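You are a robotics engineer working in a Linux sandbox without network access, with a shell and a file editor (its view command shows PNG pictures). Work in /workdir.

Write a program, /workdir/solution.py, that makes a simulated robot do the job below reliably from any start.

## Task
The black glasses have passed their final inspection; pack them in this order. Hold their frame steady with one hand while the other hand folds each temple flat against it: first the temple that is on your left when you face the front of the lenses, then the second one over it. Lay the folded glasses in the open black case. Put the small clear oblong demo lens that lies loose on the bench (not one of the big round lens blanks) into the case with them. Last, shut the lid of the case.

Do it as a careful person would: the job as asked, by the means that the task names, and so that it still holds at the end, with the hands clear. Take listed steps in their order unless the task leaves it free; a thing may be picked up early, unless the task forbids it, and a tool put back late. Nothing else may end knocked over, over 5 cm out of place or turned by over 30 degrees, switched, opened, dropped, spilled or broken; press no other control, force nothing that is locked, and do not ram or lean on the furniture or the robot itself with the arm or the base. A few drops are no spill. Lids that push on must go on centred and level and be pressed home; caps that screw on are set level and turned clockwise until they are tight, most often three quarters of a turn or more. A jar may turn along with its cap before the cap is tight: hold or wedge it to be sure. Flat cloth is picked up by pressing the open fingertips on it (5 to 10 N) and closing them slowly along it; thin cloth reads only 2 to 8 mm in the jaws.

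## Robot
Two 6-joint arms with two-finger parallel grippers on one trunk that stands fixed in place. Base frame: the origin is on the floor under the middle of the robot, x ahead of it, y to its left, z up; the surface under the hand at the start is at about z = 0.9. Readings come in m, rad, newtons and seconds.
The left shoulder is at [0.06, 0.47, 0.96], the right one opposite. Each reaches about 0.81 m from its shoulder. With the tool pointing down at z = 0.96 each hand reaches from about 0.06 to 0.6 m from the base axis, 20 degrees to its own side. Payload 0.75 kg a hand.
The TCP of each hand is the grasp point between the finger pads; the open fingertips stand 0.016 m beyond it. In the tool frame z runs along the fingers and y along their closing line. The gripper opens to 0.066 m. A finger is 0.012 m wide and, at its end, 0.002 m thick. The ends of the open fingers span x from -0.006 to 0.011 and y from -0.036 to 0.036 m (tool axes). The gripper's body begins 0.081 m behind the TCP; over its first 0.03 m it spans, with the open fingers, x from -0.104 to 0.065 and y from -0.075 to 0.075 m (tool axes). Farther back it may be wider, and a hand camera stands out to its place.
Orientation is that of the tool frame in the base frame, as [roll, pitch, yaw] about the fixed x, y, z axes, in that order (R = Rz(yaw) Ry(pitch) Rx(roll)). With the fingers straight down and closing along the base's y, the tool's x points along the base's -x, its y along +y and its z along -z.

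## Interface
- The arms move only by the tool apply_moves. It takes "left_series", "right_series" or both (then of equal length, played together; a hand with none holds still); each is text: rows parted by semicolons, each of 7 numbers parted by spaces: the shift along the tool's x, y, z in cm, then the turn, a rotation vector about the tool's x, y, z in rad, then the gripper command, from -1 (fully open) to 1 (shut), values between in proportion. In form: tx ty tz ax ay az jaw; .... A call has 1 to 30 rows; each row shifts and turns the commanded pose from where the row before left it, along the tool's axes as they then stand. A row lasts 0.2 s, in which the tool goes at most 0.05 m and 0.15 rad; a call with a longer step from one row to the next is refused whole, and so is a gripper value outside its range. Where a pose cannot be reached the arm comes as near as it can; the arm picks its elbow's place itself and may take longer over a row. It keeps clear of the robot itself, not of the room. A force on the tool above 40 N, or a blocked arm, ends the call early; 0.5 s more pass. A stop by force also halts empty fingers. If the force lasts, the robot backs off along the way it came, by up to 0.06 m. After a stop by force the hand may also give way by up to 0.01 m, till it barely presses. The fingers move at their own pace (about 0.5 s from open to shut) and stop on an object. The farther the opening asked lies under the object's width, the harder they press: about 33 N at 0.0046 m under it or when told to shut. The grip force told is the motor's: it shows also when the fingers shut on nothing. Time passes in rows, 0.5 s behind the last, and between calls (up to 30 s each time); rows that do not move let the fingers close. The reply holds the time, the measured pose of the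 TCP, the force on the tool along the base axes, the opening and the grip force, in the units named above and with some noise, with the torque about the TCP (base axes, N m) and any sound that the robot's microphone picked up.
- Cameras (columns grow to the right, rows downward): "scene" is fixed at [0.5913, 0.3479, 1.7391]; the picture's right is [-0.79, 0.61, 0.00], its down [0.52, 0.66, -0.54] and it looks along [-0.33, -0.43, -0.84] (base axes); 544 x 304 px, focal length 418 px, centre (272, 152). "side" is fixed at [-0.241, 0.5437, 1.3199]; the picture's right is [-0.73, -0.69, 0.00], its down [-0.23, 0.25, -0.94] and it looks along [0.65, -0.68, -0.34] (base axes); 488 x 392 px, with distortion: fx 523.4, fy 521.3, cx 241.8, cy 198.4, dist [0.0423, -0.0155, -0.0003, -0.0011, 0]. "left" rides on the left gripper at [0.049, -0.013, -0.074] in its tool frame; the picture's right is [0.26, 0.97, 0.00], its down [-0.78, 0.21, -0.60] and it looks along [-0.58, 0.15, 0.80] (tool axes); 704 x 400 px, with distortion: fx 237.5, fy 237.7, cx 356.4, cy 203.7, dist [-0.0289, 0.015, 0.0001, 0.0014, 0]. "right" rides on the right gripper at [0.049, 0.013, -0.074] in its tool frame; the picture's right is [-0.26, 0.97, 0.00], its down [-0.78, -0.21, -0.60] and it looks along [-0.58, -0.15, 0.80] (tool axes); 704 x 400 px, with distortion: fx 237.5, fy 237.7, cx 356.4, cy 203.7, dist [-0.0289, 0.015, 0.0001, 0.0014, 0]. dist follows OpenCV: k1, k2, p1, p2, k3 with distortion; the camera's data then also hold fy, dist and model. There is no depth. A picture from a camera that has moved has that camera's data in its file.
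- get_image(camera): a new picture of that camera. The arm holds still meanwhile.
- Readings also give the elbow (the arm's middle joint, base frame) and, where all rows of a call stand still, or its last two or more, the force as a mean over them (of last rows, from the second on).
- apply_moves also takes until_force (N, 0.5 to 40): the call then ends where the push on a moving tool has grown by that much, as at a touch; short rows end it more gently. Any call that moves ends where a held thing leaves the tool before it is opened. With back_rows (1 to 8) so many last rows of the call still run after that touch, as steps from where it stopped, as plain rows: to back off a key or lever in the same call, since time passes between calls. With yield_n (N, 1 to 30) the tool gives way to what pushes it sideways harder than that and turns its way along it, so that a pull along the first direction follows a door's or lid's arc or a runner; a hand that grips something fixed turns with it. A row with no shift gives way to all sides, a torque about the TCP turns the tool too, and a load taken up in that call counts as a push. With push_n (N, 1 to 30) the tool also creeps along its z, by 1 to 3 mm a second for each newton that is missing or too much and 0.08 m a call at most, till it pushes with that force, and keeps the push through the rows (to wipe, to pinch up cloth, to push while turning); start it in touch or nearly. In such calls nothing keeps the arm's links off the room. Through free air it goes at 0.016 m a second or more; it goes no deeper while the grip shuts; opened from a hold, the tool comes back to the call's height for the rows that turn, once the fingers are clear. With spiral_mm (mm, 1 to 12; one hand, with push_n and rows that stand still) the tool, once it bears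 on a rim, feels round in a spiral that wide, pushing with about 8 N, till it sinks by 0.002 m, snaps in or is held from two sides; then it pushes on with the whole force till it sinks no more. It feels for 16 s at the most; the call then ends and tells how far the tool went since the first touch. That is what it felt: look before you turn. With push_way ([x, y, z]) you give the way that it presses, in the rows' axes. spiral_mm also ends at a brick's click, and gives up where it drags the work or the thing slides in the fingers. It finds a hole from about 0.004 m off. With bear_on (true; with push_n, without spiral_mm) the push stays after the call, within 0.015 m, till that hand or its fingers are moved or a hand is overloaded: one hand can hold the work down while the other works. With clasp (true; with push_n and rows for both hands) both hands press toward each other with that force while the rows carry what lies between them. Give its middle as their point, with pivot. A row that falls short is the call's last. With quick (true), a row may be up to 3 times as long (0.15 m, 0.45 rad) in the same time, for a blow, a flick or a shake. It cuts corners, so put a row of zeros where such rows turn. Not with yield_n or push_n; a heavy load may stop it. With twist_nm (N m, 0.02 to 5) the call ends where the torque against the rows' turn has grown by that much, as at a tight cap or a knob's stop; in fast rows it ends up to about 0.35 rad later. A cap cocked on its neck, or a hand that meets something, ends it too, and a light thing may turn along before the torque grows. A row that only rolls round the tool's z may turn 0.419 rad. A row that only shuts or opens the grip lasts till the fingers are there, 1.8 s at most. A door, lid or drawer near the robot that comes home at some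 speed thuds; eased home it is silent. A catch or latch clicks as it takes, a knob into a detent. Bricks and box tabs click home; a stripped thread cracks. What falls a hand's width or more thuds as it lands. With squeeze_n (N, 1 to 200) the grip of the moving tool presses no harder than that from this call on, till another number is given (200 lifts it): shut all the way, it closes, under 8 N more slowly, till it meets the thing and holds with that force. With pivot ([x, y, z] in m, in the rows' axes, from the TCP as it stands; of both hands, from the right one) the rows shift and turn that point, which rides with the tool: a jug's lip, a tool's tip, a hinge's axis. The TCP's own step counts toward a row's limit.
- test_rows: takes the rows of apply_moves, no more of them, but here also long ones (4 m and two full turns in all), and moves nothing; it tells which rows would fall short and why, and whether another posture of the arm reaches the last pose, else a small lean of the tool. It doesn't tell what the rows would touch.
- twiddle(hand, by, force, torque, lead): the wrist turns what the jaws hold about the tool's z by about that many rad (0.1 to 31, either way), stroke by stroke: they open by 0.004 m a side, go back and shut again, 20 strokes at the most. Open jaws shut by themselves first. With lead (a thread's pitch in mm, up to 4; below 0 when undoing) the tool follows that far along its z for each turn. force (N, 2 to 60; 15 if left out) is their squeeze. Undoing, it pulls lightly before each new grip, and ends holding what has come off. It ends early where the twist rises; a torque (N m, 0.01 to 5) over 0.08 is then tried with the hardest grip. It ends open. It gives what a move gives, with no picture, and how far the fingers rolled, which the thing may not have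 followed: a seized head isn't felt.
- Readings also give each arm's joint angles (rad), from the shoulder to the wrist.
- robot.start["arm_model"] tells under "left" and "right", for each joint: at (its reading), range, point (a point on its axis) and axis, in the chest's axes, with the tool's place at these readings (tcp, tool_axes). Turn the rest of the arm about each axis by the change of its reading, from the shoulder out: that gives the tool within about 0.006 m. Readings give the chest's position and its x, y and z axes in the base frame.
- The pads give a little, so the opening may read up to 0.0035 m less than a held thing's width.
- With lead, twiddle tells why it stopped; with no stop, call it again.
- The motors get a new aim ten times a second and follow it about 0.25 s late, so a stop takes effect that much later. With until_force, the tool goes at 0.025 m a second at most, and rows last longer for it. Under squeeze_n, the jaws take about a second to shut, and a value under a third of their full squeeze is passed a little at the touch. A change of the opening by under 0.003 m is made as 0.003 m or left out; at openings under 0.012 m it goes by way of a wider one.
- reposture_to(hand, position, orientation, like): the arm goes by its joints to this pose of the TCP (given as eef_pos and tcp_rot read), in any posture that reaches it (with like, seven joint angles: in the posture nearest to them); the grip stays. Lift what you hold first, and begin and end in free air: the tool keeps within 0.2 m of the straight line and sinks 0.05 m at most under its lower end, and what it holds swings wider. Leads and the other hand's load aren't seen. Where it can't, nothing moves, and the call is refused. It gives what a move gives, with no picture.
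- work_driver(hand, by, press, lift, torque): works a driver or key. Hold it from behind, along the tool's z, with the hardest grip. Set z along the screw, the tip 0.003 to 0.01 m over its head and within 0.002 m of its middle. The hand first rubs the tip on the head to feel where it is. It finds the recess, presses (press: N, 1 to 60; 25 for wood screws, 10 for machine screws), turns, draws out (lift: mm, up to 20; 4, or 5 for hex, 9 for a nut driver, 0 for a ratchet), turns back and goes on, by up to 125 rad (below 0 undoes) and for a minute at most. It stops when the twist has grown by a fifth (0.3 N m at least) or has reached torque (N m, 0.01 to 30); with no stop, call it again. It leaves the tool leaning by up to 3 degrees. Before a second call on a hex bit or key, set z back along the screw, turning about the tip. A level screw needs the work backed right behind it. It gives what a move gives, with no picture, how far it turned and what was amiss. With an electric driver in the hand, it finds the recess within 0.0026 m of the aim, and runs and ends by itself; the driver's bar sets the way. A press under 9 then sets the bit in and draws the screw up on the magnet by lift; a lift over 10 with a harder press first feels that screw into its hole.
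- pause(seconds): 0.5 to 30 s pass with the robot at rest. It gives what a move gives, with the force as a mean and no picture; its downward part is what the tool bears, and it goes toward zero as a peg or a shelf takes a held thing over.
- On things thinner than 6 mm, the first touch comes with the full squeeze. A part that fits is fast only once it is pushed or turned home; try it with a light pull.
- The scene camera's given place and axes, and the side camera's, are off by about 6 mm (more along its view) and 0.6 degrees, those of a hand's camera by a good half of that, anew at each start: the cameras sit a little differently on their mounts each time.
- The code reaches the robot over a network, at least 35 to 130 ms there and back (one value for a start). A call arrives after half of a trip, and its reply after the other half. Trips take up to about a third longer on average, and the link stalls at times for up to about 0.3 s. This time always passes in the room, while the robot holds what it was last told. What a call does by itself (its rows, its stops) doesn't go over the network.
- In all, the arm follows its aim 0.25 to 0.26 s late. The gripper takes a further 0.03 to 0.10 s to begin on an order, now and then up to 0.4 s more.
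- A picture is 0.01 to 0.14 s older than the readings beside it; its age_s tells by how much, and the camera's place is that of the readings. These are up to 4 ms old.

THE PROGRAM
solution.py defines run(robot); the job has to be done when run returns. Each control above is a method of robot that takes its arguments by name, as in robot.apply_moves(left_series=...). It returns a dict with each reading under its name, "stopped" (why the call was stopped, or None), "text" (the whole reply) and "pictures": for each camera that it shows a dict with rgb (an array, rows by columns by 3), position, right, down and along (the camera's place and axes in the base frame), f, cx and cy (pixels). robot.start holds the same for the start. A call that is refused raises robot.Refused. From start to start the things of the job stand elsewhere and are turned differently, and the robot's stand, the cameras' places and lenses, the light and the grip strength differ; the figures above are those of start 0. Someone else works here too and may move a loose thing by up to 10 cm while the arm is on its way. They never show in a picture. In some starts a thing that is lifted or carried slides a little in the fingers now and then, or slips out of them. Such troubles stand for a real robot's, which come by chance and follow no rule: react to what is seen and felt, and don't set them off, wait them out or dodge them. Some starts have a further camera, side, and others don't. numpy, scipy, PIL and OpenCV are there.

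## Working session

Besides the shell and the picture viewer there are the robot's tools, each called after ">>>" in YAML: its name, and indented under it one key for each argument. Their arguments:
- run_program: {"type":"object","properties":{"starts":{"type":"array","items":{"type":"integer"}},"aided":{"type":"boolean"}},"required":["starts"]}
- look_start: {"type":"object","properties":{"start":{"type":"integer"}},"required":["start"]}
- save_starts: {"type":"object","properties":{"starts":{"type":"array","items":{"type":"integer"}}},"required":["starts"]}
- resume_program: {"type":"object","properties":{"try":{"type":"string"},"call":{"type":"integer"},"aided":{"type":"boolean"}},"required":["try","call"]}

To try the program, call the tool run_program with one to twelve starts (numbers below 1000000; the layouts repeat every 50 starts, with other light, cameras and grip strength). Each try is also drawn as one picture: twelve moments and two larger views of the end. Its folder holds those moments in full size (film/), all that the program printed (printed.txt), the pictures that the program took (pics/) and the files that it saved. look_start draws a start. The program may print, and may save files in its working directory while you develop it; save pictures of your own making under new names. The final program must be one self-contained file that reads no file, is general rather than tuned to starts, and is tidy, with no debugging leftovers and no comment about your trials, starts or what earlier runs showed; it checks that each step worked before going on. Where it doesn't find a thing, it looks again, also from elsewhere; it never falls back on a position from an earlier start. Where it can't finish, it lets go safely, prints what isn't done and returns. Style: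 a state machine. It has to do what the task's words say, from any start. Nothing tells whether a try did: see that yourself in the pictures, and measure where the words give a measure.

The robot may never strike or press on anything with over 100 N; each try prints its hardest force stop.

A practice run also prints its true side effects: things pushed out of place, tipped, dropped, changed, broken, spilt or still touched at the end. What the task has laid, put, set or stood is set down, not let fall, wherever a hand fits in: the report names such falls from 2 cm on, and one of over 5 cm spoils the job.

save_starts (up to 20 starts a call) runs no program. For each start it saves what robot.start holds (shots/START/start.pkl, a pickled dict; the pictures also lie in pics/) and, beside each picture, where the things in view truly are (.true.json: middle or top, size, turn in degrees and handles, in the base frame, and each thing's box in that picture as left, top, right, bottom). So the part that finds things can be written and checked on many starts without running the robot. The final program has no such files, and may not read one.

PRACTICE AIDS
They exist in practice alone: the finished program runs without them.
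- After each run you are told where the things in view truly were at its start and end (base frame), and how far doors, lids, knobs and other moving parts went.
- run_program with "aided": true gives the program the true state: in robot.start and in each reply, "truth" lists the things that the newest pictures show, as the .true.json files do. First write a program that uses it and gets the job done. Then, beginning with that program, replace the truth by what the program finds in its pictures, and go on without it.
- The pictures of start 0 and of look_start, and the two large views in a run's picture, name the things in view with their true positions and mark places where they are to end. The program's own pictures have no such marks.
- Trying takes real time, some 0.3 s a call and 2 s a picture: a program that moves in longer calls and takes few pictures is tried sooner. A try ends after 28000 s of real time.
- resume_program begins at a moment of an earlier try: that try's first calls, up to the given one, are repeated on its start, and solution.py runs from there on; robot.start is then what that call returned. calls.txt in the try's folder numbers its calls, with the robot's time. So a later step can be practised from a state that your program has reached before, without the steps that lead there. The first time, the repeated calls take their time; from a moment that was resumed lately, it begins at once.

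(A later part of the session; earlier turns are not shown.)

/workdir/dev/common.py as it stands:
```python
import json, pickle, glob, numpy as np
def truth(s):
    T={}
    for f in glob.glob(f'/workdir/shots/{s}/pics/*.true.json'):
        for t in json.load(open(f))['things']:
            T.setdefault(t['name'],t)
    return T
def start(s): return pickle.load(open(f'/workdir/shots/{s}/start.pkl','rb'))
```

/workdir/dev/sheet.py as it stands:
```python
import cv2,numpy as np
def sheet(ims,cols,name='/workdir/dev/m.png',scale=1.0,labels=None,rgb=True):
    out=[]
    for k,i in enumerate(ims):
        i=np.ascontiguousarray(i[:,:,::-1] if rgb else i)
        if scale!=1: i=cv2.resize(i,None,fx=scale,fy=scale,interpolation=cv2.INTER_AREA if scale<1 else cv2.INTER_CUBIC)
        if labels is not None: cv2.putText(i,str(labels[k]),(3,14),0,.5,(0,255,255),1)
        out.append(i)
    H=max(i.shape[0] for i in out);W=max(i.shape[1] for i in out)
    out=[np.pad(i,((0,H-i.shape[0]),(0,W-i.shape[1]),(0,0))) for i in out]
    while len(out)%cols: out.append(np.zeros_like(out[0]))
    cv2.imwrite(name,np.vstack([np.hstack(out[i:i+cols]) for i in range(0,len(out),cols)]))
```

```bash
cd /workdir/dev; cat parts/p1_* parts/p2_*
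```

```text
"""Fold a pair of glasses, pack them and a demo lens into their case, and shut the lid.

The arms first survey the bench and calibrate themselves from those pictures. Each thing is
found by fitting its shape to the hand cameras' pictures, and is fitted again from close by
before and after it is handled. The job itself is the state machine at the end of the file.
"""
import collections
import copy
import enum
import itertools

import cv2
import numpy as np
from numpy import radians as rad
from numpy.linalg import norm
from scipy import ndimage
from scipy.interpolate import CubicSpline
from scipy.spatial import cKDTree
from scipy.spatial.transform import Rotation


class Setback(Exception):
    """A step did not work out; the state machine decides how to go on."""


class Blocked(Setback):
    """There is no room for a step, as far as is known."""


# ---------------------------------------------------------------- geometry

UP = np.array([0.0, 0.0, 1.0])
DOWN = np.diag([-1.0, 1.0, -1.0])  # tool axes with the fingers straight down
MIRROR = np.diag([1.0, -1, 1, 1])  # from the robot's left side to its right


def rx(a):
    c, s = np.cos(a), np.sin(a)
    return np.array([[1, 0, 0], [0, c, -s], [0, s, c]])


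def ry(a):
    c, s = np.cos(a), np.sin(a)
    return np.array([[c, 0, s], [0, 1, 0], [-s, 0, c]])


def rz(a):
    c, s = np.cos(a), np.sin(a)
    return np.array([[c, -s, 0], [s, c, 0], [0, 0, 1]])


def turn(vector):
    return cv2.Rodrigues(np.array(vector, float))[0]


def turn_of(axes):
    return Rotation.from_matrix(axes[:3, :3]).as_rotvec()


def frame(axes=np.eye(3), origin=(0, 0, 0)):
    pose = np.eye(4)
    pose[:3, :3], pose[:3, 3] = axes, origin
    return pose


def inverse(pose):
    return frame(pose[:3, :3].T, -pose[:3, :3].T @ pose[:3, 3])


def carry(pose, points):
    """Points given in a frame, in the axes that the frame itself is given in."""
    return np.asarray(points) @ pose[:3, :3].T + pose[:3, 3]


def shifted(pose, by):
    return frame(pose[:3, :3], pose[:3, 3] + by)


def backed(pose, by):
    """A tool pose drawn back along the fingers."""
    return shifted(pose, -by * pose[:3, 2])


def about(axes, point):
    """The turn by these axes round a point."""
    return frame(axes, point - axes @ point)


def apart(a, b):
    """Distance and angle between two poses."""
    return norm(a[:3, 3] - b[:3, 3]), norm(turn_of(a[:3, :3].T @ b[:3, :3]))


def between(a, b, share):
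    """The pose that lies some share of the way from a to b."""
    spin = turn_of(a[:3, :3].T @ b[:3, :3])
    return frame(a[:3, :3] @ turn(spin * share), a[:3, 3] + (b[:3, 3] - a[:3, 3]) * share)


def straight(a, b, step, angle=0.1):
    """Poses on the straight way from a (left out) to b."""
    distance, swing = apart(a, b)
    count = int(max(1, np.ceil(distance / step), np.ceil(swing / angle)))
    return [between(a, b, share) for share in np.arange(1, count + 1) / count]


def unit(vectors):
    return vectors / np.maximum(norm(vectors, axis=-1, keepdims=True), 1e-12)


def wrap(angle):
    return (angle + np.pi) % (2 * np.pi) - np.pi


def heading(pose):
    return np.arctan2(pose[1, 0], pose[0, 0])


def curve(knots, count, closed=False):
    """Evenly spaced points on a smooth curve through knots given in millimetres."""
    knots = np.array(knots + knots[:1] if closed else knots, float) / 1000
    spline = CubicSpline(np.linspace(0, 1, len(knots)), knots,
                         bc_type="periodic" if closed else "natural")
    dense = spline(np.linspace(0, 1, 400))
    run = np.r_[0, np.cumsum(norm(np.diff(dense, axis=0), axis=1))]
    at = np.linspace(0, run[-1], count, endpoint=not closed)
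    return np.column_stack([np.interp(at, run, column) for column in dense.T])


# ---------------------------------------------------------------- the arms

UPPER_ARM, UPPER_BEND, FOREARM, HAND = np.hypot(0.3, 0.06), np.arctan2(0.06, 0.3), 0.3, 0.2
TIP = 0.0163  # the fingertips stand this far beyond the TCP
TIPS = np.array([0.003, 0, TIP])  # the point midway between them
WIDEST = 0.066
# Joint ranges used here: inside the hard limits, and away from a straight elbow or wrist.
LOWEST = np.array([-2.9, -1.6, 0.66, -1.9, 0.33, -2.93])
HIGHEST = np.array([2.9, 1.15, 2.9, 1.9, 2.1, 2.93])
FINGER_BALLS = np.array([[0.002, 0.003, 0.009, 0.007], [0.001, 0.006, -0.002, 0.011],
                         [-0.001, 0.009, -0.017, 0.016], [-0.003, 0.012, -0.035, 0.022],
                         [-0.005, 0.015, -0.056, 0.030]])
BODY_BALLS = np.array(
    [[x, y, -0.091, 0.021] for x in (-0.019, 0.011) for y in np.linspace(-0.06, 0.06, 6)]
    + [[0.05, 0.013, -0.077, 0.014], [0.05, -0.013, -0.077, 0.014], [-0.045, 0, -0.108, 0.02],
       [-0.076, 0.008, -0.103, 0.029], [-0.076, -0.008, -0.103, 0.029]]
    + [[-0.005, 0, z, 0.035] for z in (-0.125, -0.15, -0.175, -0.2)])
FINGERS = 2 * len(FINGER_BALLS)


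class Arm:
    """One arm: its kinematics, its calibration, and where it is and is aimed."""

    def __init__(self, side, start):
        self.side = side
        model = start["arm_model"][side]
        self.shoulder = np.add(start["chest position"], model["point"][1])
        self.signs = np.array([-1.0, 1, 1, -1, 1, -1]) if side == "left" else np.ones(6)
        self.zero = np.zeros(6)  # what the true joint angles have over the read ones
        self.take_readings(start)
        self.aim_here()
        self.opening = WIDEST
        self.told_mount = inverse(self.forward(self.read)) @ camera_pose(start["pictures"][side])
        self.mount = self.told_mount

    def take_readings(self, reply):
        axes = Rotation.from_euler("xyz", reply[self.side + "_tcp_rot"]).as_matrix()
        self.read = self.solve(frame(axes, reply[self.side + "_eef_pos"]),
                               np.delete(reply[self.side + "_joint angles"], 2))
        self.width = reply[self.side + "_gripper_width"]

    def aim_here(self):
        """Note that the command now lies where the arm is."""
        self.aim = self.read.copy()
        self.bias = -self.sag(self.joints)
        self.sense = np.zeros(6)  # the way that each joint last moved

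    @property
    def joints(self):
        return self.read + self.zero

    @property
    def pose(self):
        return self.forward(self.joints)

    def chain(self, joints):
        """The elbow's place, the wrist's place and the tool's pose."""
        q = joints * self.signs
        waist = rz(q[0])
        elbow = self.shoulder + (waist @ ry(q[1] + UPPER_BEND))[:, 2] * UPPER_ARM
        axes = waist @ ry(q[1] + q[2])
        wrist = elbow + axes[:, 2] * FOREARM
        axes = axes @ rz(q[3]) @ ry(q[4]) @ rz(q[5])
        return elbow, wrist, frame(axes, wrist + axes[:, 2] * HAND)

    def forward(self, joints):
        return self.chain(joints)[2]

    def solve(self, pose, near=None):
        """Joint angles for a pose; one that is too far off gives a straight elbow."""
        x, y, z = pose[:3, 3] - pose[:3, 2] * HAND - self.shoulder
        out = np.hypot(x, y)
        span = np.hypot(out, z)
        cosine = (UPPER_ARM ** 2 + span ** 2 - FOREARM ** 2) / (2 * UPPER_ARM * span)
        waist = np.arctan2(y, x)
        upper = np.arctan2(out, z) - np.arccos(min(cosine, 1.0))
        fore = np.arctan2(out - UPPER_ARM * np.sin(upper), z - UPPER_ARM * np.cos(upper))
        w = (rz(waist) @ ry(fore)).T @ pose[:3, :3]
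        q = self.signs * [waist, upper - UPPER_BEND, fore - upper + UPPER_BEND,
                          np.arctan2(w[1, 2], w[0, 2]), np.arccos(np.clip(w[2, 2], -1, 1)),
                          np.arctan2(w[2, 1], -w[2, 0])]
        return q if near is None else near + wrap(q - near)

    def trace(self, poses):
        """Joint angles for a run of poses; no joint jumps by a whole turn."""
        return list(np.unwrap([self.solve(pose) for pose in poses], axis=0))

    def in_reach(self, pose):
        """The pose, leant toward the shoulder about the fingertips as far as the reach asks."""
        tips = carry(pose, TIPS)
        axis = unit(np.cross(tips - self.shoulder, UP))
        for angle in rad(np.arange(0, 40, 2)):
            leant = about(turn(axis * angle), tips) @ pose
            if self.solve(leant)[2] > LOWEST[2] + 0.1:
                return leant
        return pose

    def balls(self, joints, width):
        """Balls (x, y, z, radius) that cover the fingers, the hand and the forearm."""
        elbow, wrist, pose = self.chain(joints)
        finger = FINGER_BALLS + [0, width / 2, 0, 0]
        hand = np.vstack([finger, finger * [1, -1, 1, 1], BODY_BALLS])
        hand[:, :3] = carry(pose, hand[:, :3])
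        forearm = [[*(wrist + (elbow - wrist) * t), 0.035] for t in (0.12, 0.25, 0.4, 0.6)]
        return np.vstack([hand, forearm])

    def sag(self, joints):
        """How far the aim has to lead each joint to bear the arm's weight."""
        return rad([0, 0.78 - 3.1 * self.stretch(joints), 0, 0, 0, 0])

    def friction(self, joints):
        """How far the aim has to lead each joint to keep it moving."""
        return rad([0.14, 0.42 + 1.57 * self.stretch(joints), 0.45, 0.26, 0.28, 0.32])

    @staticmethod
    def stretch(joints):
        return UPPER_ARM * np.sin(joints[1] + UPPER_BEND) + FOREARM * np.sin(joints[1] + joints[2])

    def aims_for(self, path):
        """Aims that make the soft joints follow a path of true joint angles."""
        aims, last = [], self.joints
        for joints in path:
            moved = np.abs(joints - last) > 0.0015
            self.sense = np.where(moved, np.sign(joints - last), self.sense)
            last = np.where(moved, joints, last)
            aims.append(joints - self.zero + self.bias + self.sag(joints)
                        + self.sense * self.friction(joints))
        return aims

    def learn_lag(self, weight):
        lag = self.aim - self.read - self.sag(self.joints) - self.sense * self.friction(self.joints)
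        self.bias += weight * (lag - self.bias)

    def row(self, aim):
        """The text of the row that takes the command on to this aim."""
        step = inverse(self.forward(self.aim)) @ self.forward(aim)
        self.aim = aim
        numbers = [*step[:3, 3] * 100, *turn_of(step), 1 - 2 * self.opening / WIDEST]
        return " ".join(f"{number:.5f}" for number in numbers)

    def swing(self, a, b, step=0.03, angle=0.11):
        """Joint angles from a (left out) to b, all joints moving evenly."""
        distance, swing = apart(self.forward(a), self.forward(b))
        count = int(max(1, np.ceil(distance / step), np.ceil(swing / angle),
                        np.ceil(np.abs(b - a).max() / (1.4 * angle))))
        return [a + (b - a) * t for t in np.arange(1, count + 1) / count]


def leeway(joints):
    """How far the nearest joint is from the end of its range."""
    return min((joints - LOWEST).min(), (HIGHEST - joints).min())


def gap(balls, others):
    """The least distance between two sets of balls."""
    between = norm(balls[:, None, :3] - others[None, :, :3], axis=2)
    return (between - balls[:, None, 3] - others[None, :, 3]).min()


class Body:
    """The robot: moves its arms and takes pictures."""

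    def __init__(self, robot):
        self.robot = robot
        self.left, self.right = Arm("left", robot.start), Arm("right", robot.start)
        self.arms = (self.left, self.right)
        self.clicked = False  # whether a catch has been heard

    def other(self, arm):
        return self.right if arm is self.left else self.left

    def send(self, aims, rest=0, **options):
        """Lead each arm's command through its list of aims, and then hold still for some rows."""
        steps = {arm: [] for arm in aims}
        for arm, targets in aims.items():
            for a, b in zip([arm.aim] + targets, targets):
                steps[arm] += arm.swing(a, b, 0.046, 0.14)
        count = max(len(row) for row in steps.values()) + rest
        for first in range(0, count, 30):
            numbers = range(first, min(count, first + 30))
            series = {arm.side + "_series": ";".join(arm.row(row[min(k, len(row) - 1)]) for k in numbers)
                      for arm, row in steps.items()}
            reply = self.robot.apply_moves(**series, **options)
            self.clicked |= "heard: click" in reply["text"]
            for arm in self.arms:
                arm.take_readings(reply)
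            if reply["stopped"] or any(np.abs(arm.aim - arm.read).max() > 0.12 for arm in aims):
                for arm in aims:
                    arm.aim_here()
                raise Setback(f"a move was cut short: {reply['stopped']}")

    def follow(self, paths, free=True, rest=1):
        """Move arms along paths of true joint angles; free tells that they end in free air."""
        self.send({arm: arm.aims_for(path) for arm, path in paths.items()}, rest)
        if free:
            for arm in paths:
                arm.learn_lag(0.6)

    def settle(self, arm, joints, within):
        """Work off what friction has left between the hand and where it should be."""
        goal = arm.forward(joints)
        before = None
        for _ in range(5):
            distance, angle = apart(arm.pose, goal)
            if distance + 0.02 * angle < within:
                break
            if distance > 0.009 and before is not None:
                raise Setback(f"the {arm.side} hand is held up")
            error = joints - arm.joints
            off = np.abs(error) * [0.5, 0.5, 0.35, 0.2, 0.2, 0.03] > 0.3 * within
            back = off & (np.sign(error) != arm.sense)
            stuck = np.zeros(6) if before is None else np.abs(arm.read - before) < 0.2 * np.abs(error)
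            slack = np.sign(error) * arm.friction(joints) * np.where(back, 1.7, 0.15 * stuck)
            arm.sense = np.where(off, np.sign(error), arm.sense)
            before = arm.read
            self.send({arm: [arm.aim + off * (error + slack)]}, rest=1)
        arm.learn_lag(0.6)

    def glide(self, arm, poses, step=0.02, within=None, free=True):
        """Take the tool through poses in straight lines."""
        way = []
        for a, b in zip([arm.pose] + poses, poses):
            way += straight(a, b, step, 5 * step)
        path = arm.trace([arm.pose] + way)[1:]
        if min(leeway(joints) for joints in path) < -0.09:
            raise Setback(f"the {arm.side} arm cannot go that way")
        self.follow({arm: path}, free)
        if within:
            self.settle(arm, path[-1], within)

    def jaws(self, arm, opening, squeeze=200):
        """Open or shut the fingers and wait till they stand."""
        arm.opening = min(opening, WIDEST)
        for _ in range(4):
            before = arm.width
            self.send({arm: [arm.aim]}, rest=1, squeeze_n=squeeze)
            if min(abs(arm.width - before), abs(arm.width - arm.opening)) < 0.001:
                break

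    def look(self, arm):
        picture = self.robot.get_image(camera=arm.side)["pictures"][arm.side]
        arm.read = arm.solve(camera_pose(picture) @ inverse(arm.told_mount), arm.read)
        return View(picture, arm, self.other(arm))
```

```bash
cd /workdir/dev; cat parts/p3_* parts/p4_*; cat lib.py spy.py
```

```text
# ---------------------------------------------------------------- pictures

# Convex parts of a finger, as seen from the hand's camera: x, y beyond its inner tip, z.
FINGER_PARTS = [
    np.array([[-0.003, 0, TIP], [0.008, 0, TIP], [0.008, 0.002, TIP], [-0.003, 0.002, TIP],
              [-0.028, 0.003, -0.04], [0.019, 0.003, -0.04], [0.019, 0.024, -0.04], [-0.028, 0.024, -0.04]]),
    np.array([[x, y, z] for y in (0.003, 0.027) for x, z in
              ((-0.028, -0.04), (0.018, -0.037), (0.026, -0.046), (0.027, -0.056), (0.018, -0.072),
               (-0.036, -0.072))])]


def camera_pose(picture):
    u, _, v = np.linalg.svd(np.column_stack([picture["right"], picture["down"], picture["along"]]))
    return frame(u @ v, picture["position"])


def sample(image, pixels):
    """Values of a float image at fractional pixels; NaN outside it."""
    flat = pixels.reshape(-1, 2).astype(np.float32)
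    padded = np.pad(flat, ((0, 256 - len(flat) % 256), (0, 0))).reshape(-1, 256, 2)
    values = cv2.remap(image, padded, None, cv2.INTER_LINEAR, borderValue=np.nan)
    return values.ravel()[:len(flat)].reshape(pixels.shape[:-1])


def fixed(pixels):
    """Pixels in the fixed-point form that OpenCV draws with shift=3."""
    return np.round(np.clip(pixels, -4000, 4000) * 8).astype(np.int32)


class View:
    """A hand camera's picture, with the pose that it was truly taken from."""

    def __init__(self, picture, arm, other):
        self.rgb = np.ascontiguousarray(picture["rgb"][..., :3])
        self.focal = np.array([picture["f"], picture.get("fy", picture["f"])])
        self.centre = np.array([picture["cx"], picture["cy"]])
        self.bend = np.array(picture.get("dist", np.zeros(5)), float)
        self.arm, self.read, self.width = arm, arm.read, arm.width
        self.other = (other, other.read, other.width)
        self.place()

    def place(self):
        """Set the pose from the arm's calibration, and mark what the two hands hide."""
        self.tool = self.arm.forward(self.read + self.arm.zero)
        self.pose = self.tool @ self.arm.mount
        hidden = np.zeros(self.rgb.shape[:2], np.uint8)
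        for part, side in itertools.product(FINGER_PARTS, (-1, 1)):
            corners = carry(self.tool, (part + [0, self.width / 2, 0]) * [1, side, 1])
            cv2.fillConvexPoly(hidden, cv2.convexHull(fixed(self.project(corners))), 1, shift=3)
        other, read, width = self.other
        balls = other.balls(read + other.zero, width)
        centres = carry(inverse(self.pose), balls[:, :3])
        coarse = np.mgrid[2:hidden.shape[0]:4, 2:hidden.shape[1]:4][::-1]
        nearest = self.rays(coarse.reshape(2, -1).T) @ centres.T
        struck = ((nearest > 0) & ((centres ** 2).sum(1) - nearest ** 2 < balls[:, 3] ** 2)).any(1)
        hidden |= cv2.resize(struck.reshape(coarse.shape[1:]).astype(np.uint8), hidden.shape[::-1])
        self.hidden = cv2.dilate(hidden, np.ones((5, 5), np.uint8)) > 0
        self.layers = {}

    def from_frame(self, pose):
        """The same view, with its place told in another frame."""
        twin = copy.copy(self)
        twin.pose = inverse(pose) @ self.pose
        return twin

    def depth(self, points):
        return (points - self.pose[:3, 3]) @ self.pose[:3, 2]

    def project(self, points, pose=None):
        pose = self.pose if pose is None else pose
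        seen = (points - pose[:3, 3]) @ pose[:3, :3]
        flat = seen[..., :2] / np.maximum(seen[..., 2:], 1e-3)
        x, y = flat[..., 0], flat[..., 1]
        r = np.minimum(x * x + y * y, 3.5)
        k1, k2, p1, p2, k3 = self.bend
        gain = 1 + r * (k1 + r * (k2 + r * k3))
        tangential = np.clip([2 * p1 * x * y + p2 * (r + 2 * x * x), p1 * (r + 2 * y * y) + 2 * p2 * x * y], -0.1, 0.1)
        return np.stack([x * gain + tangential[0], y * gain + tangential[1]], -1) * self.focal + self.centre

    def rays(self, pixels):
        """Unit directions of pixels, in the camera's axes."""
        lens = np.array([[self.focal[0], 0, self.centre[0]], [0, self.focal[1], self.centre[1]], [0, 0, 1]])
        flat = cv2.undistortPoints(np.reshape(pixels, (-1, 1, 2)).astype(float), lens, self.bend)[:, 0]
        return unit(np.column_stack([flat, np.ones(len(flat))]))

    def layer(self, cue):
        """The picture filtered by a cue, NaN where the hands hide it."""
        if cue not in self.layers:
            self.layers[cue] = np.where(self.hidden, np.nan, cue(self)).astype(np.float32)
        return self.layers[cue]

    def sees(self, points):
        return np.isfinite(sample(self.layer(green), self.project(points))) & (self.depth(points) > 0.02)


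# ---------------------------------------------------------------- self-calibration

# Spread of the joints' zeros, the camera's place and the camera's turn, for one arm.
CALIBRATION_SPREAD = np.r_[rad([0.9, 0.4, 0.4, 2.5, 2.5, 2.5]), [0.004] * 3, rad([0.4] * 3)]


def features(view):
    grey = cv2.cvtColor(view.rgb, cv2.COLOR_RGB2GRAY)
    allowed = 1 - cv2.dilate(view.hidden.astype(np.uint8), np.ones((15, 15), np.uint8))
    sift = cv2.SIFT_create(contrastThreshold=0.012, enable_precise_upscale=True)
    points, looks = sift.detectAndCompute((255 * (grey / 255) ** 0.7).astype(np.uint8), allowed)
    if len(points) < 2:
        return np.zeros((0, 3)), np.zeros((0, 128))
    return view.rays([point.pt for point in points]), np.sqrt(looks / looks.sum(1, keepdims=True))


def matches(views):
    """Rows of (view, view, ray, ray) for the features that two views share."""
    found = [features(view) for view in views]
    rows = [np.zeros((0, 8))]
    for (i, (rays_i, looks_i)), (j, (rays_j, looks_j)) in itertools.combinations(enumerate(found), 2):
        if len(rays_i) and len(rays_j):
            unlike = np.sqrt(np.maximum(0, 2 - 2 * looks_i @ looks_j.T))
            best, two = unlike.argmin(1), np.sort(unlike, 1)[:, :2]
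            keep = (two[:, 0] < 0.8 * two[:, 1]) & (unlike.argmin(0)[best] == np.arange(len(best)))
            rows.append(np.column_stack([np.tile([i, j], (keep.sum(), 1)), rays_i[keep], rays_j[best[keep]]]))
    return np.vstack(rows)


def fingertips(views):
    """Pixels of the two open fingers' outermost corners: the fingers stay dark in all views."""
    view = views[0]
    lightest = np.max([v.rgb[..., 1] for v in views], 0).astype(np.float32)
    lightest = cv2.resize(lightest, None, fx=4, fy=4, interpolation=cv2.INTER_LINEAR)
    tips = []
    for side in (-1, 1):
        corner = np.array([0.008, side * (view.width / 2 + 0.0003), TIP])
        u, v = np.round(view.project(corner, view.arm.told_mount) * 4).astype(int)
        left, top = u - 240, max(v - 200, 0)
        patch = lightest[top:v + 320, left:u + 240]
        dark = patch < (np.percentile(patch, 5) + np.percentile(patch, 80)) / 2
        _, labels, stats, _ = cv2.connectedComponentsWithStats(dark.astype(np.uint8))
        rows, columns = np.nonzero(labels == 1 + stats[1:, cv2.CC_STAT_AREA].argmax())
        k = np.argmin(rows + 0.7 * side * columns)
        tips.append((corner, (np.array([columns[k] + left, rows[k] + top]) + 0.5) / 4 - 0.5))
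    return tips


def calibrate(arms, views):
    """Find the joints' true zeros and the cameras' true mounts; returns how many matches agree."""
    tips = {arm: [view for view in views if view.arm is arm and view.width > WIDEST - 0.003] for arm in arms}
    tips = {arm: (group[0], fingertips(group)) for arm, group in tips.items()}
    shared = matches(views)
    pairs = shared[:, :2].astype(int)

    def split(guess):
        return {arm: (part[:6], arm.told_mount @ frame(turn(part[9:]), part[6:9]))
                for arm, part in zip(arms, guess.reshape(2, 12))}

    def misfit(guess):
        parts = split(guess)
        poses = np.array([v.arm.forward(v.read + parts[v.arm][0]) @ parts[v.arm][1] for v in views])
        a = np.einsum("nij,nj->ni", poses[pairs[:, 0], :3, :3], shared[:, 2:5])
        b = np.einsum("nij,nj->ni", poses[pairs[:, 1], :3, :3], shared[:, 5:8])
        base = poses[pairs[:, 1], :3, 3] - poses[pairs[:, 0], :3, 3]
        across_a, across_b = np.cross(base, a), np.cross(base, b)
        skew = (across_a * b).sum(1) / np.sqrt((across_a ** 2 + across_b ** 2).sum(1) + 1e-12)
        off = [view.project(corner, parts[arm][1]) - pixel
               for arm, (view, corners) in tips.items() for corner, pixel in corners]
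        return np.concatenate([skew * views[0].focal[0], *off])

    guess, spread = np.zeros(24), np.tile(CALIBRATION_SPREAD, 2)
    for scale in (14, 10, 7, 5, 3.5, 2.5, 1.7, 1.2, 0.9, 0.7, 0.6, 0.6, 0.6):
        error = misfit(guess)
        slopes = np.array([(misfit(guess + 1e-5 * axis) - error) / 1e-5 for axis in np.eye(24)])
        weight = 1 / (1.5 * scale * (1 + (error / scale) ** 2)) ** 2
        weight[len(pairs):] = 1 / 0.6 ** 2
        guess -= np.linalg.solve((slopes * weight) @ slopes.T + np.diag(spread ** -2),
                                 (slopes * weight) @ error + guess / spread ** 2)
    for arm, (zero, mount) in split(guess).items():
        arm.zero, arm.mount = zero, mount
    for view in views:
        view.place()
    return int((np.abs(misfit(guess)[:len(pairs)]) < 1).sum())


def green(view):
    return view.rgb[..., 1]


# ---------------------------------------------------------------- the bench and what stands on it

BENCH = 0.9


def yellowness(view):
    rgb = cv2.GaussianBlur(view.rgb.astype(np.float32), (0, 0), 1.5) + 4
    return np.log(rgb[..., 0] / rgb[..., 2])


def floor_plan(xs, ys, z):
    """A grid of points at one height."""
    return np.stack(np.meshgrid(xs, ys, [z], indexing="ij"), -1)[:, :, 0]


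class Room:
    """A height map: space is free where a camera has looked through it at the bare bench."""

    CELL, TALL = 0.01, 0.32
    XS, YS = np.arange(0.05, 0.85, CELL), np.arange(-0.7, 0.7, CELL)

    def __init__(self, views):
        self.plan = floor_plan(self.XS, self.YS, BENCH)
        work = self.plan[(np.abs(self.plan[..., 0] - 0.38) < 0.12) & (np.abs(self.plan[..., 1]) < 0.4)]
        self.shade = {}
        for arm in {view.arm for view in views}:
            seen = np.hstack([[sample(view.layer(cue), view.project(work)) for cue in (yellowness, green)]
                              for view in views if view.arm is arm])
            seen = seen[:, seen[1] > 0.6 * np.nanpercentile(seen[1], 80)]
            self.shade[arm] = np.percentile(seen[0], 60), np.median(seen[1])
        self.margin = 0.012  # how far the hands stay from what is on the map
        self.carved = np.full(self.plan.shape[:2], self.TALL)
        self.carve(views)
        self.edge = self.XS[np.argmax((self.carved[:, np.abs(self.YS) < 0.25] == 0).mean(1) > 0.5)]
        self.leave_out([])

    def carve(self, views):
        for view, z in itertools.product(views, np.arange(0, self.TALL, self.CELL)):
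            higher = self.carved > z
            points = self.plan[higher] + z * UP
            free = (sample(view.layer(self.bare), view.project(points)) > 0.99) & (view.depth(points) > 0.02)
            self.carved[higher] = np.where(free, z, self.carved[higher])

    def bare(self, view):
        """1 where the picture shows the bench itself."""
        yellow, light = self.shade[view.arm]
        like = (np.abs(yellowness(view) - yellow - 0.01) < 0.075) & (green(view) > 0.4 * light)
        return cv2.erode(like.astype(np.uint8), np.ones((5, 5), np.uint8))

    def leave_out(self, things):
        """Take things whose shape is known off the map, and work out the distances to the rest."""
        for thing in things:
            off = cKDTree(thing.points()[:, :2]).query(self.plan[..., :2])[0]
            under = ndimage.binary_fill_holes(off < 0.01)
            self.carved[under | (off < 0.025) & (self.carved < 0.13)] = 0
        self.height = ndimage.grey_closing(ndimage.grey_opening(self.carved, 2), 3)
        self.height[self.XS < self.edge + 0.05] = 0
        solid = self.height[..., None] > np.arange(0.015, 0.45, self.CELL)
        self.distance = ndimage.distance_transform_edt(~solid, self.CELL)

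    def clearance(self, balls):
        """How far each ball is from what stands on the bench, beyond the margin."""
        cells = (balls[:, :3] - [self.XS[0], self.YS[0], BENCH + 0.015]) / self.CELL
        return ndimage.map_coordinates(self.distance, cells.T, order=1, mode="nearest") - balls[:, 3] - self.margin

    def bears(self, points):
        """Whether there is empty bench under all these points."""
        i, j = np.round((points[:, :2] - [self.XS[0], self.YS[0]]) / self.CELL).astype(int).T
        return points[:, 0].min() > self.edge + 0.025 and self.height[i, j].max() < 0.015
import glob,pickle,os,sys
_src=''.join(open(f).read() for f in sorted(glob.glob('/workdir/dev/parts/p*.py')))
exec(compile(_src,'parts','exec'),globals())
from common import truth,start
from sheet import sheet
np.set_printoptions(precision=4,suppress=True,linewidth=200)
deg=np.degrees
def objT(t): return frame(rz(rad(t['yaw'])),t['centre'])
class Fake:
    def __init__(s,st): s.start=st
def load(run,cal=True):
    L=pickle.load(open(f'/workdir/runs/{run}/log.pkl','rb'));b=Body(Fake(L['start']));V=[]
    F={h:iter([f for f in sorted(glob.glob(f'/workdir/runs/{run}/pics/*_{h}.png'),key=lambda f:int(os.path.basename(f).split('_')[0])) if '/000_' not in f]) for h in('left','right')}
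    for v in L['views']:
        a=b.left if v['side']=='left' else b.right;o=b.other(a)
        a.read,a.width,o.read,o.width=v['read'],v['width'],v['oread'],v['owidth']
        im=cv2.imread(next(F[v['side']]))[...,::-1]
        w=View(dict(v['pic'],rgb=im),a,o);w.n=v['n'];w.truth=v['truth'];V.append(w)
    if cal:
        calibrate(b.arms,V[:16])
        for v in V:v.place()
    return L,b,V
def old_views(s):
    V,x=pickle.load(open(f'/workdir/dev/V{s}.pkl','rb'));st=start(s);out=[]
    for v in V:
        h=v['h'] if isinstance(v['h'],str) else ('left','right')[v['h']]
        p=st['pictures'][h];w=View.__new__(View);w.rgb=np.ascontiguousarray(v['rgb']);w.focal=np.array([p['f'],p['fy']]);w.centre=np.array([p['cx'],p['cy']]);w.bend=np.array(p['dist'],float)
        w.pose=v['M'];w.hidden=v['mask']>0;w.layers={};w.arm=h;out.append(w)
    return out
def overlay(thing,v,scale=2,pad=25,color=True):
    P=thing.points();px=v.project(P);idx,n,half=thing.edges(v,px);ok=v.sees(P[idx]);im=cv2.resize(v.rgb,None,fx=scale,fy=scale,interpolation=cv2.INTER_CUBIC)
    if ok.sum()<3: return None
    hit=thing.feel(v,np.arange(-4,4.1,.5))[2][:,5:-5].max(1);q=(px[idx]+n*half[:,None])[ok]
    for p,h in zip(q,hit): cv2.circle(im,fixed((p+.5)*scale-.5).tolist(),10,(0,255,0) if h>.5 else (0,120,255),-1,shift=3)
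    lo=np.maximum(q.min(0)-pad,0)*scale;hi=(q.max(0)+pad)*scale
    return im[int(lo[1]):int(hi[1]),int(lo[0]):int(hi[0])]
def gallery(ims,cols=4,size=(400,280),labels=None,name='/workdir/dev/m.png'):
    out=[]
    for i in ims:
        if i is None or i.size==0: i=np.zeros((10,10,3),np.uint8)
        f=min(size[0]/i.shape[1],size[1]/i.shape[0]);i=cv2.resize(i,None,fx=f,fy=f,interpolation=cv2.INTER_AREA if f<1 else cv2.INTER_LINEAR)[:size[1],:size[0]]
        out.append(np.pad(i,((0,size[1]-i.shape[0]),(0,size[0]-i.shape[1]),(0,0))))
    sheet(out,cols,name=name,labels=labels)
def show(t,T=None):
    T=np.eye(4) if T is None else T
    return '%s rot %s ang %s sup %.2f n %d'%(((t.pose[:3,3]-T[:3,3])*1e3).round(1),deg(turn_of(t.pose[:3,:3]@T[:3,:3].T)).round(1),deg(t.angles).round(1),t.support,t.probes)
def runviews(run,cal):
    """views of a resumed run, calibrated by another run"""
    _,b,_=load(cal);Lg=pickle.load(open(f'/workdir/runs/{run}/log.pkl','rb'));V=[]
    F={h:iter([f for f in sorted(glob.glob(f'/workdir/runs/{run}/pics/*_{h}.png'),key=lambda f:int(os.path.basename(f).split('_')[0])) if '/000_' not in f][-sum(v['side']==h for v in Lg['views']):]) for h in('left','right')}
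    for v in Lg['views']:
        a=b.left if v['side']=='left' else b.right;o=b.other(a)
        a.read,a.width,o.read,o.width=v['read'],v['width'],v['oread'],v['owidth']
        w=View(dict(v['pic'],rgb=cv2.imread(next(F[v['side']]))[...,::-1]),a,o);w.n=v['n'];w.truth=v['truth'];V.append(w)
    return Lg,b,V
def full(thing,v,scale=1.0):
    """whole picture with the model drawn on it"""
    im=cv2.resize(v.rgb,None,fx=scale,fy=scale,interpolation=cv2.INTER_CUBIC).copy();P=thing.points();px=v.project(P);idx,n,half=thing.edges(v,px);ok=v.sees(P[idx])
    for p in px[v.depth(P)>.02]: cv2.circle(im,fixed((p+.5)*scale-.5).tolist(),6,(255,0,255),-1,shift=3)
    if ok.sum():
        hit=thing.feel(v,np.arange(-4,4.1,.5))[2][:,5:-5].max(1)
        for p,h in zip((px[idx]+n*half[:,None])[ok],hit): cv2.circle(im,fixed((p+.5)*scale-.5).tolist(),12,(0,255,0) if h>.5 else (0,120,255),-1,shift=3)
    return im
def fits(L,V,n,tag=None):
    f=[f for f in L['fits'] if f[0]==n and tag in(None,f[1])][-1];t=globals()[f[2]](f[3],f[4]);W=[v for v in V if v.n in f[5]]
    return t,[v.from_frame(v.tool) for v in W] if f[1]=='load' else W
_spy=open('/workdir/dev/spy.py').read();exec(_spy[_spy.index('def _G('):_spy.index('for _s in State:')],globals())
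def state(run,n=24): return restore(pickle.load(open(f'/workdir/runs/{run}/state_{n}.pkl','rb')),None)
def roommap(P,scale=5):
    h=P.room.height;im=cv2.applyColorMap((np.clip(h/.32,0,1)*255).astype(np.uint8),cv2.COLORMAP_JET)[...,::-1].copy();im[h==0]=230
    im=cv2.resize(im,None,fx=scale,fy=scale,interpolation=cv2.INTER_NEAREST)
    for t in P.things.values():
        for p in t.points(): cv2.circle(im,(int(((p[1]-Room.YS[0])/.01+.5)*scale),int(((p[0]-Room.XS[0])/.01+.5)*scale)),1,(0,0,0),-1)
    return im[::-1,::-1][10*scale:65*scale,15*scale:125*scale]


# ======== dev harness
import pickle as _pk, traceback as _tb, time as _time, builtins as _bi
np.set_printoptions(precision=4,suppress=True,linewidth=200)
NAMES=('glasses','left temple','right temple','demo lens','glasses case','black case lid')
class Spy:
    def __init__(s,robot):
        s._r=robot;s.start=robot.start;s.Refused=robot.Refused;s.n=0;s.truth={};s.log=[];s.t=0;s._see(robot.start)
    def _see(s,r):
        for t in r.get('truth',[]): s.truth[t['name']]=t
        s.t=r.get('time_s',s.t);s.last=r
    def __getattr__(s,name):
        f=getattr(s._r,name)
        def call(**k):
            r=f(**k);s.n+=1;s._see(r)
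            if 'heard' in r.get('text','') : D(r['text'][r['text'].find('heard'):][:80].split('\n')[0])
            if r.get('stopped'): D('STOPPED',r['stopped'])
            s.log.append((s.n,name,k,{a:b for a,b in r.items() if a not in('pictures','truth')},{n:t for n,t in s.truth.items() if n in NAMES}))
            return r
        return call
SPY=None;VIEWS=[];TRACE=[];EXTRA={};FITS=[]
def D(*a): TRACE.append('%4d %4.0f '%(SPY.n,SPY.t)+' '.join(map(str,a)))
def print(*a): D('PRINT',*a);_bi.print(*a)
def tell(t):
    return '%s %s rot %s ang %s sup %.2f/%d'%(type(t).__name__,(t.pose[:3,3]*1e3).round(1),np.degrees(Rotation.from_matrix(t.pose[:3,:3]).as_euler('xyz')).round(1),np.degrees(t.angles).round(1),t.support,t.probes)
def tru():
    T=SPY.truth;o=[]
    for n in NAMES:
        if n in T: o.append('%s %s'%(n[0],T[n]['now']) if 'temple' in n or 'lid' in n else '%s %s y%s t%s'%(n[-4:],(np.array(T[n]['centre'])*1e3).round().astype(int),T[n]['yaw'],T[n]['tilt']))
    return ' '.join(o)
_vi=View.__init__
def _vinit(s,picture,arm,other):
    _vi(s,picture,arm,other)
    if SPY: s.n=SPY.n;VIEWS.append(dict(n=SPY.n,side=arm.side,read=arm.read,width=arm.width,oread=other.read,owidth=other.width,pic={k:v for k,v in picture.items() if k!='rgb'},truth=SPY.log[-1][4] if SPY.log else {}))
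View.__init__=_vinit
def _after(cls,name,fn):
    f=getattr(cls,name)
    def g(*a,**k):
        r=f(*a,**k);fn(r,*a,**k);return r
    setattr(cls,name,g)
def _keep(tag,t,views): FITS.append((SPY.n,tag,type(t).__name__,t.pose,t.angles,[v.n for v in views],t.support,t.probes))
def _track(r,s,kind,views): D('  track',tell(r),'newest %.2f/%d'%(lambda t:(t.support,t.probes))(r.placed(r.pose).judge(views[-1:])));_keep('track',r,views)
_after(Hands,'track',_track)
def _load(r,s,arm,v):
    t=s.plan.held[arm];t=t.placed(t.pose).judge([v.from_frame(v.tool)]);_keep('load',t,[v]);T=SPY.truth.get(t.NAME)
    D('  load',tell(t),'w %.4f'%arm.width,'' if not T else 'err %s tilt %s/%.0f'%(((s.plan.in_hand(arm).pose[:3,3]-T['centre'])*1e3).round(),T['tilt'],np.degrees(np.arccos(s.plan.in_hand(arm).pose[2,2]))))
_after(Hands,'refit_load',_load)
_after(Hands,'temple_angle',lambda r,s,h,t:D('  temple',tell(s.plan.held[h]),'|',tru()))
_after(Hands,'measure_lid',lambda r,s:D('  lid',tell(s.plan.things[Case])))
_after(Hands,'survey',lambda r,s:[D('  found',tell(t)) for t in list(s.plan.things.values())+list(s.missing.values())]+[D('  edge',s.plan.room.edge)])
_after(Hands,'find',lambda r,s,k:D('  found',tell(s.plan.things[k])))
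_after(Hands,'check_packed',lambda r,s,a:[D('  packed',tell(s.plan.packed[k])[:-11],'%.2f'%s.plan.things[k].support) for k in s.plan.packed])
_after(Hands,'grasp',lambda r,s,arm,g:D('  grasp',arm.side,'%.4f'%arm.width))
_lose=Hands.lose
def _l(s,t,why): D('  lose',tell(t),why);_lose(s,t,why)
Hands.lose=_l
def _snap(job):
    h=job.hands;r,job.robot,job.body.robot=job.robot,None,None
    try: _pk.dump(_Dump(job),open('state_%d.pkl'%SPY.n,'wb'))
    finally: job.robot=job.body.robot=r
class _P(_pk.Pickler):
    def reducer_override(s,o):
        if isinstance(o,type) and globals().get(o.__name__) is o: return str,('@'+o.__name__,)
        return NotImplemented
def _Dump(job):
    h=job.hands;p=h.plan;side=lambda a:a.side;th=lambda t:(type(t).__name__,t.pose,t.angles)
    d=dict(arms=[dict(a.__dict__) for a in job.body.arms],truth=SPY.truth,n=SPY.n)
    if p: d.update(shade={a.side:v for a,v in p.room.shade.items()},room={k:v for k,v in p.room.__dict__.items() if k in('height','edge','carved','margin')},things=[th(t) for t in p.things.values()],held={a.side:th(t) for a,t in p.held.items()},packed=[k.__name__ for k in p.packed],
        grips={a.side:tuple(g) for a,g in p.grips.items()},exits={a.side:e for a,e in h.exits.items()},missing=[th(t) for t in h.missing.values()],errand=job.errand and (job.errand[0].side,job.errand[1] and tuple(job.errand[1]),job.errand[2] and th(job.errand[2])))
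    return d
def _G(g): return Grip(*g[:4],g[4] if isinstance(g[4],tuple) else (g[4]-.0035,g[4]+.0035))
def restore(d,robot):
    job=Job.__new__(Job);job.robot=robot;b=job.body=Body.__new__(Body);b.robot=robot;b.clicked=False
    b.left,b.right=b.arms=Arm.__new__(Arm),Arm.__new__(Arm)
    for a,x in zip(b.arms,d['arms']): a.__dict__.update(x)
    A=dict(left=b.left,right=b.right);th=lambda t:globals()[t[0]](t[1],t[2]);h=job.hands=Hands(b)
    room=Room.__new__(Room);room.plan=floor_plan(Room.XS,Room.YS,BENCH);room.margin=.012;room.carved=d['room']['height'];room.shade={A[a]:v for a,v in d.get('shade',{}).items()};room.__dict__.update(d['room']);room.leave_out([])
    p=h.plan=Planner(b,room);p.things={type(t):t for t in map(th,d['things'])};p.held={A[a]:th(t) for a,t in d['held'].items()};[p.note_packed(p.things[globals()[k]]) for k in d['packed'] if Case in p.things]
    p.grips={A[a]:_G(g) for a,g in d['grips'].items()};h.exits={A[a]:e for a,e in d['exits'].items()};h.missing={type(t):t for t in map(th,d['missing'])}
    e=d['errand'];job.errand=Errand(A[e[0]],e[1] and _G(e[1]),e[2] and th(e[2])) if e else Errand(b.left,None,None)
    return job
for _s in State:
    if _s is not State.DONE:
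        def _w(name=_s.name,f=getattr(Job,_s.name.lower())):
            def g(job):
                if SPY: D(name,'cpu %.0f'%_time.process_time(),'|',tru());_snap(job)
                return f(job)
            return g
        setattr(Job,_s.name.lower(),_w())
RESUME=None
def run(robot):
    global SPY
    SPY=Spy(robot);t=_time.time()
    try:
        if RESUME:
            d=_pk.load(open('/workdir/runs/%s/state_%d.pkl'%RESUME,'rb'));job=restore(d,SPY);SPY.n=d['n'];SPY.truth.update(d['truth']);Job.survey=lambda j:State.RECOVER
        else: job=Job(SPY)
        job.run()
    except Exception: D(_tb.format_exc());raise
    finally:
        st={k:v for k,v in robot.start.items() if k!='pictures'};st['pictures']={c:{k:v for k,v in p.items() if k!='rgb'} for c,p in robot.start.get('pictures',{}).items()}
        _pk.dump(dict(start=st,views=VIEWS,log=SPY.log,extra=EXTRA,fits=FITS),open('log.pkl','wb'))
        D('END real %.0f s, cpu %.0f s'%(_time.time()-t,_time.process_time()),'|',tru());open('trace.txt','w').write('\n'.join(TRACE)+'\n')

def _lt(r,s,goals):
    if r: g,(a,sh)=r;D('  lidgrip goal %.0f shift %.3f phi %.0f cant %.0f'%(np.degrees(a),sh,np.degrees(np.arctan2(g.pose[2,2],g.pose[1,2])),np.degrees(np.arcsin(g.pose[0,2]))))
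_after(Planner,'lid_turn',_lt)
_after(Planner,'errand',lambda e,s,t:D('  errand',e.arm.side,'lean %.0f'%np.degrees(np.arccos(-e.grip.pose[2,2])),tell(e.spot) if e.spot else ''))
```

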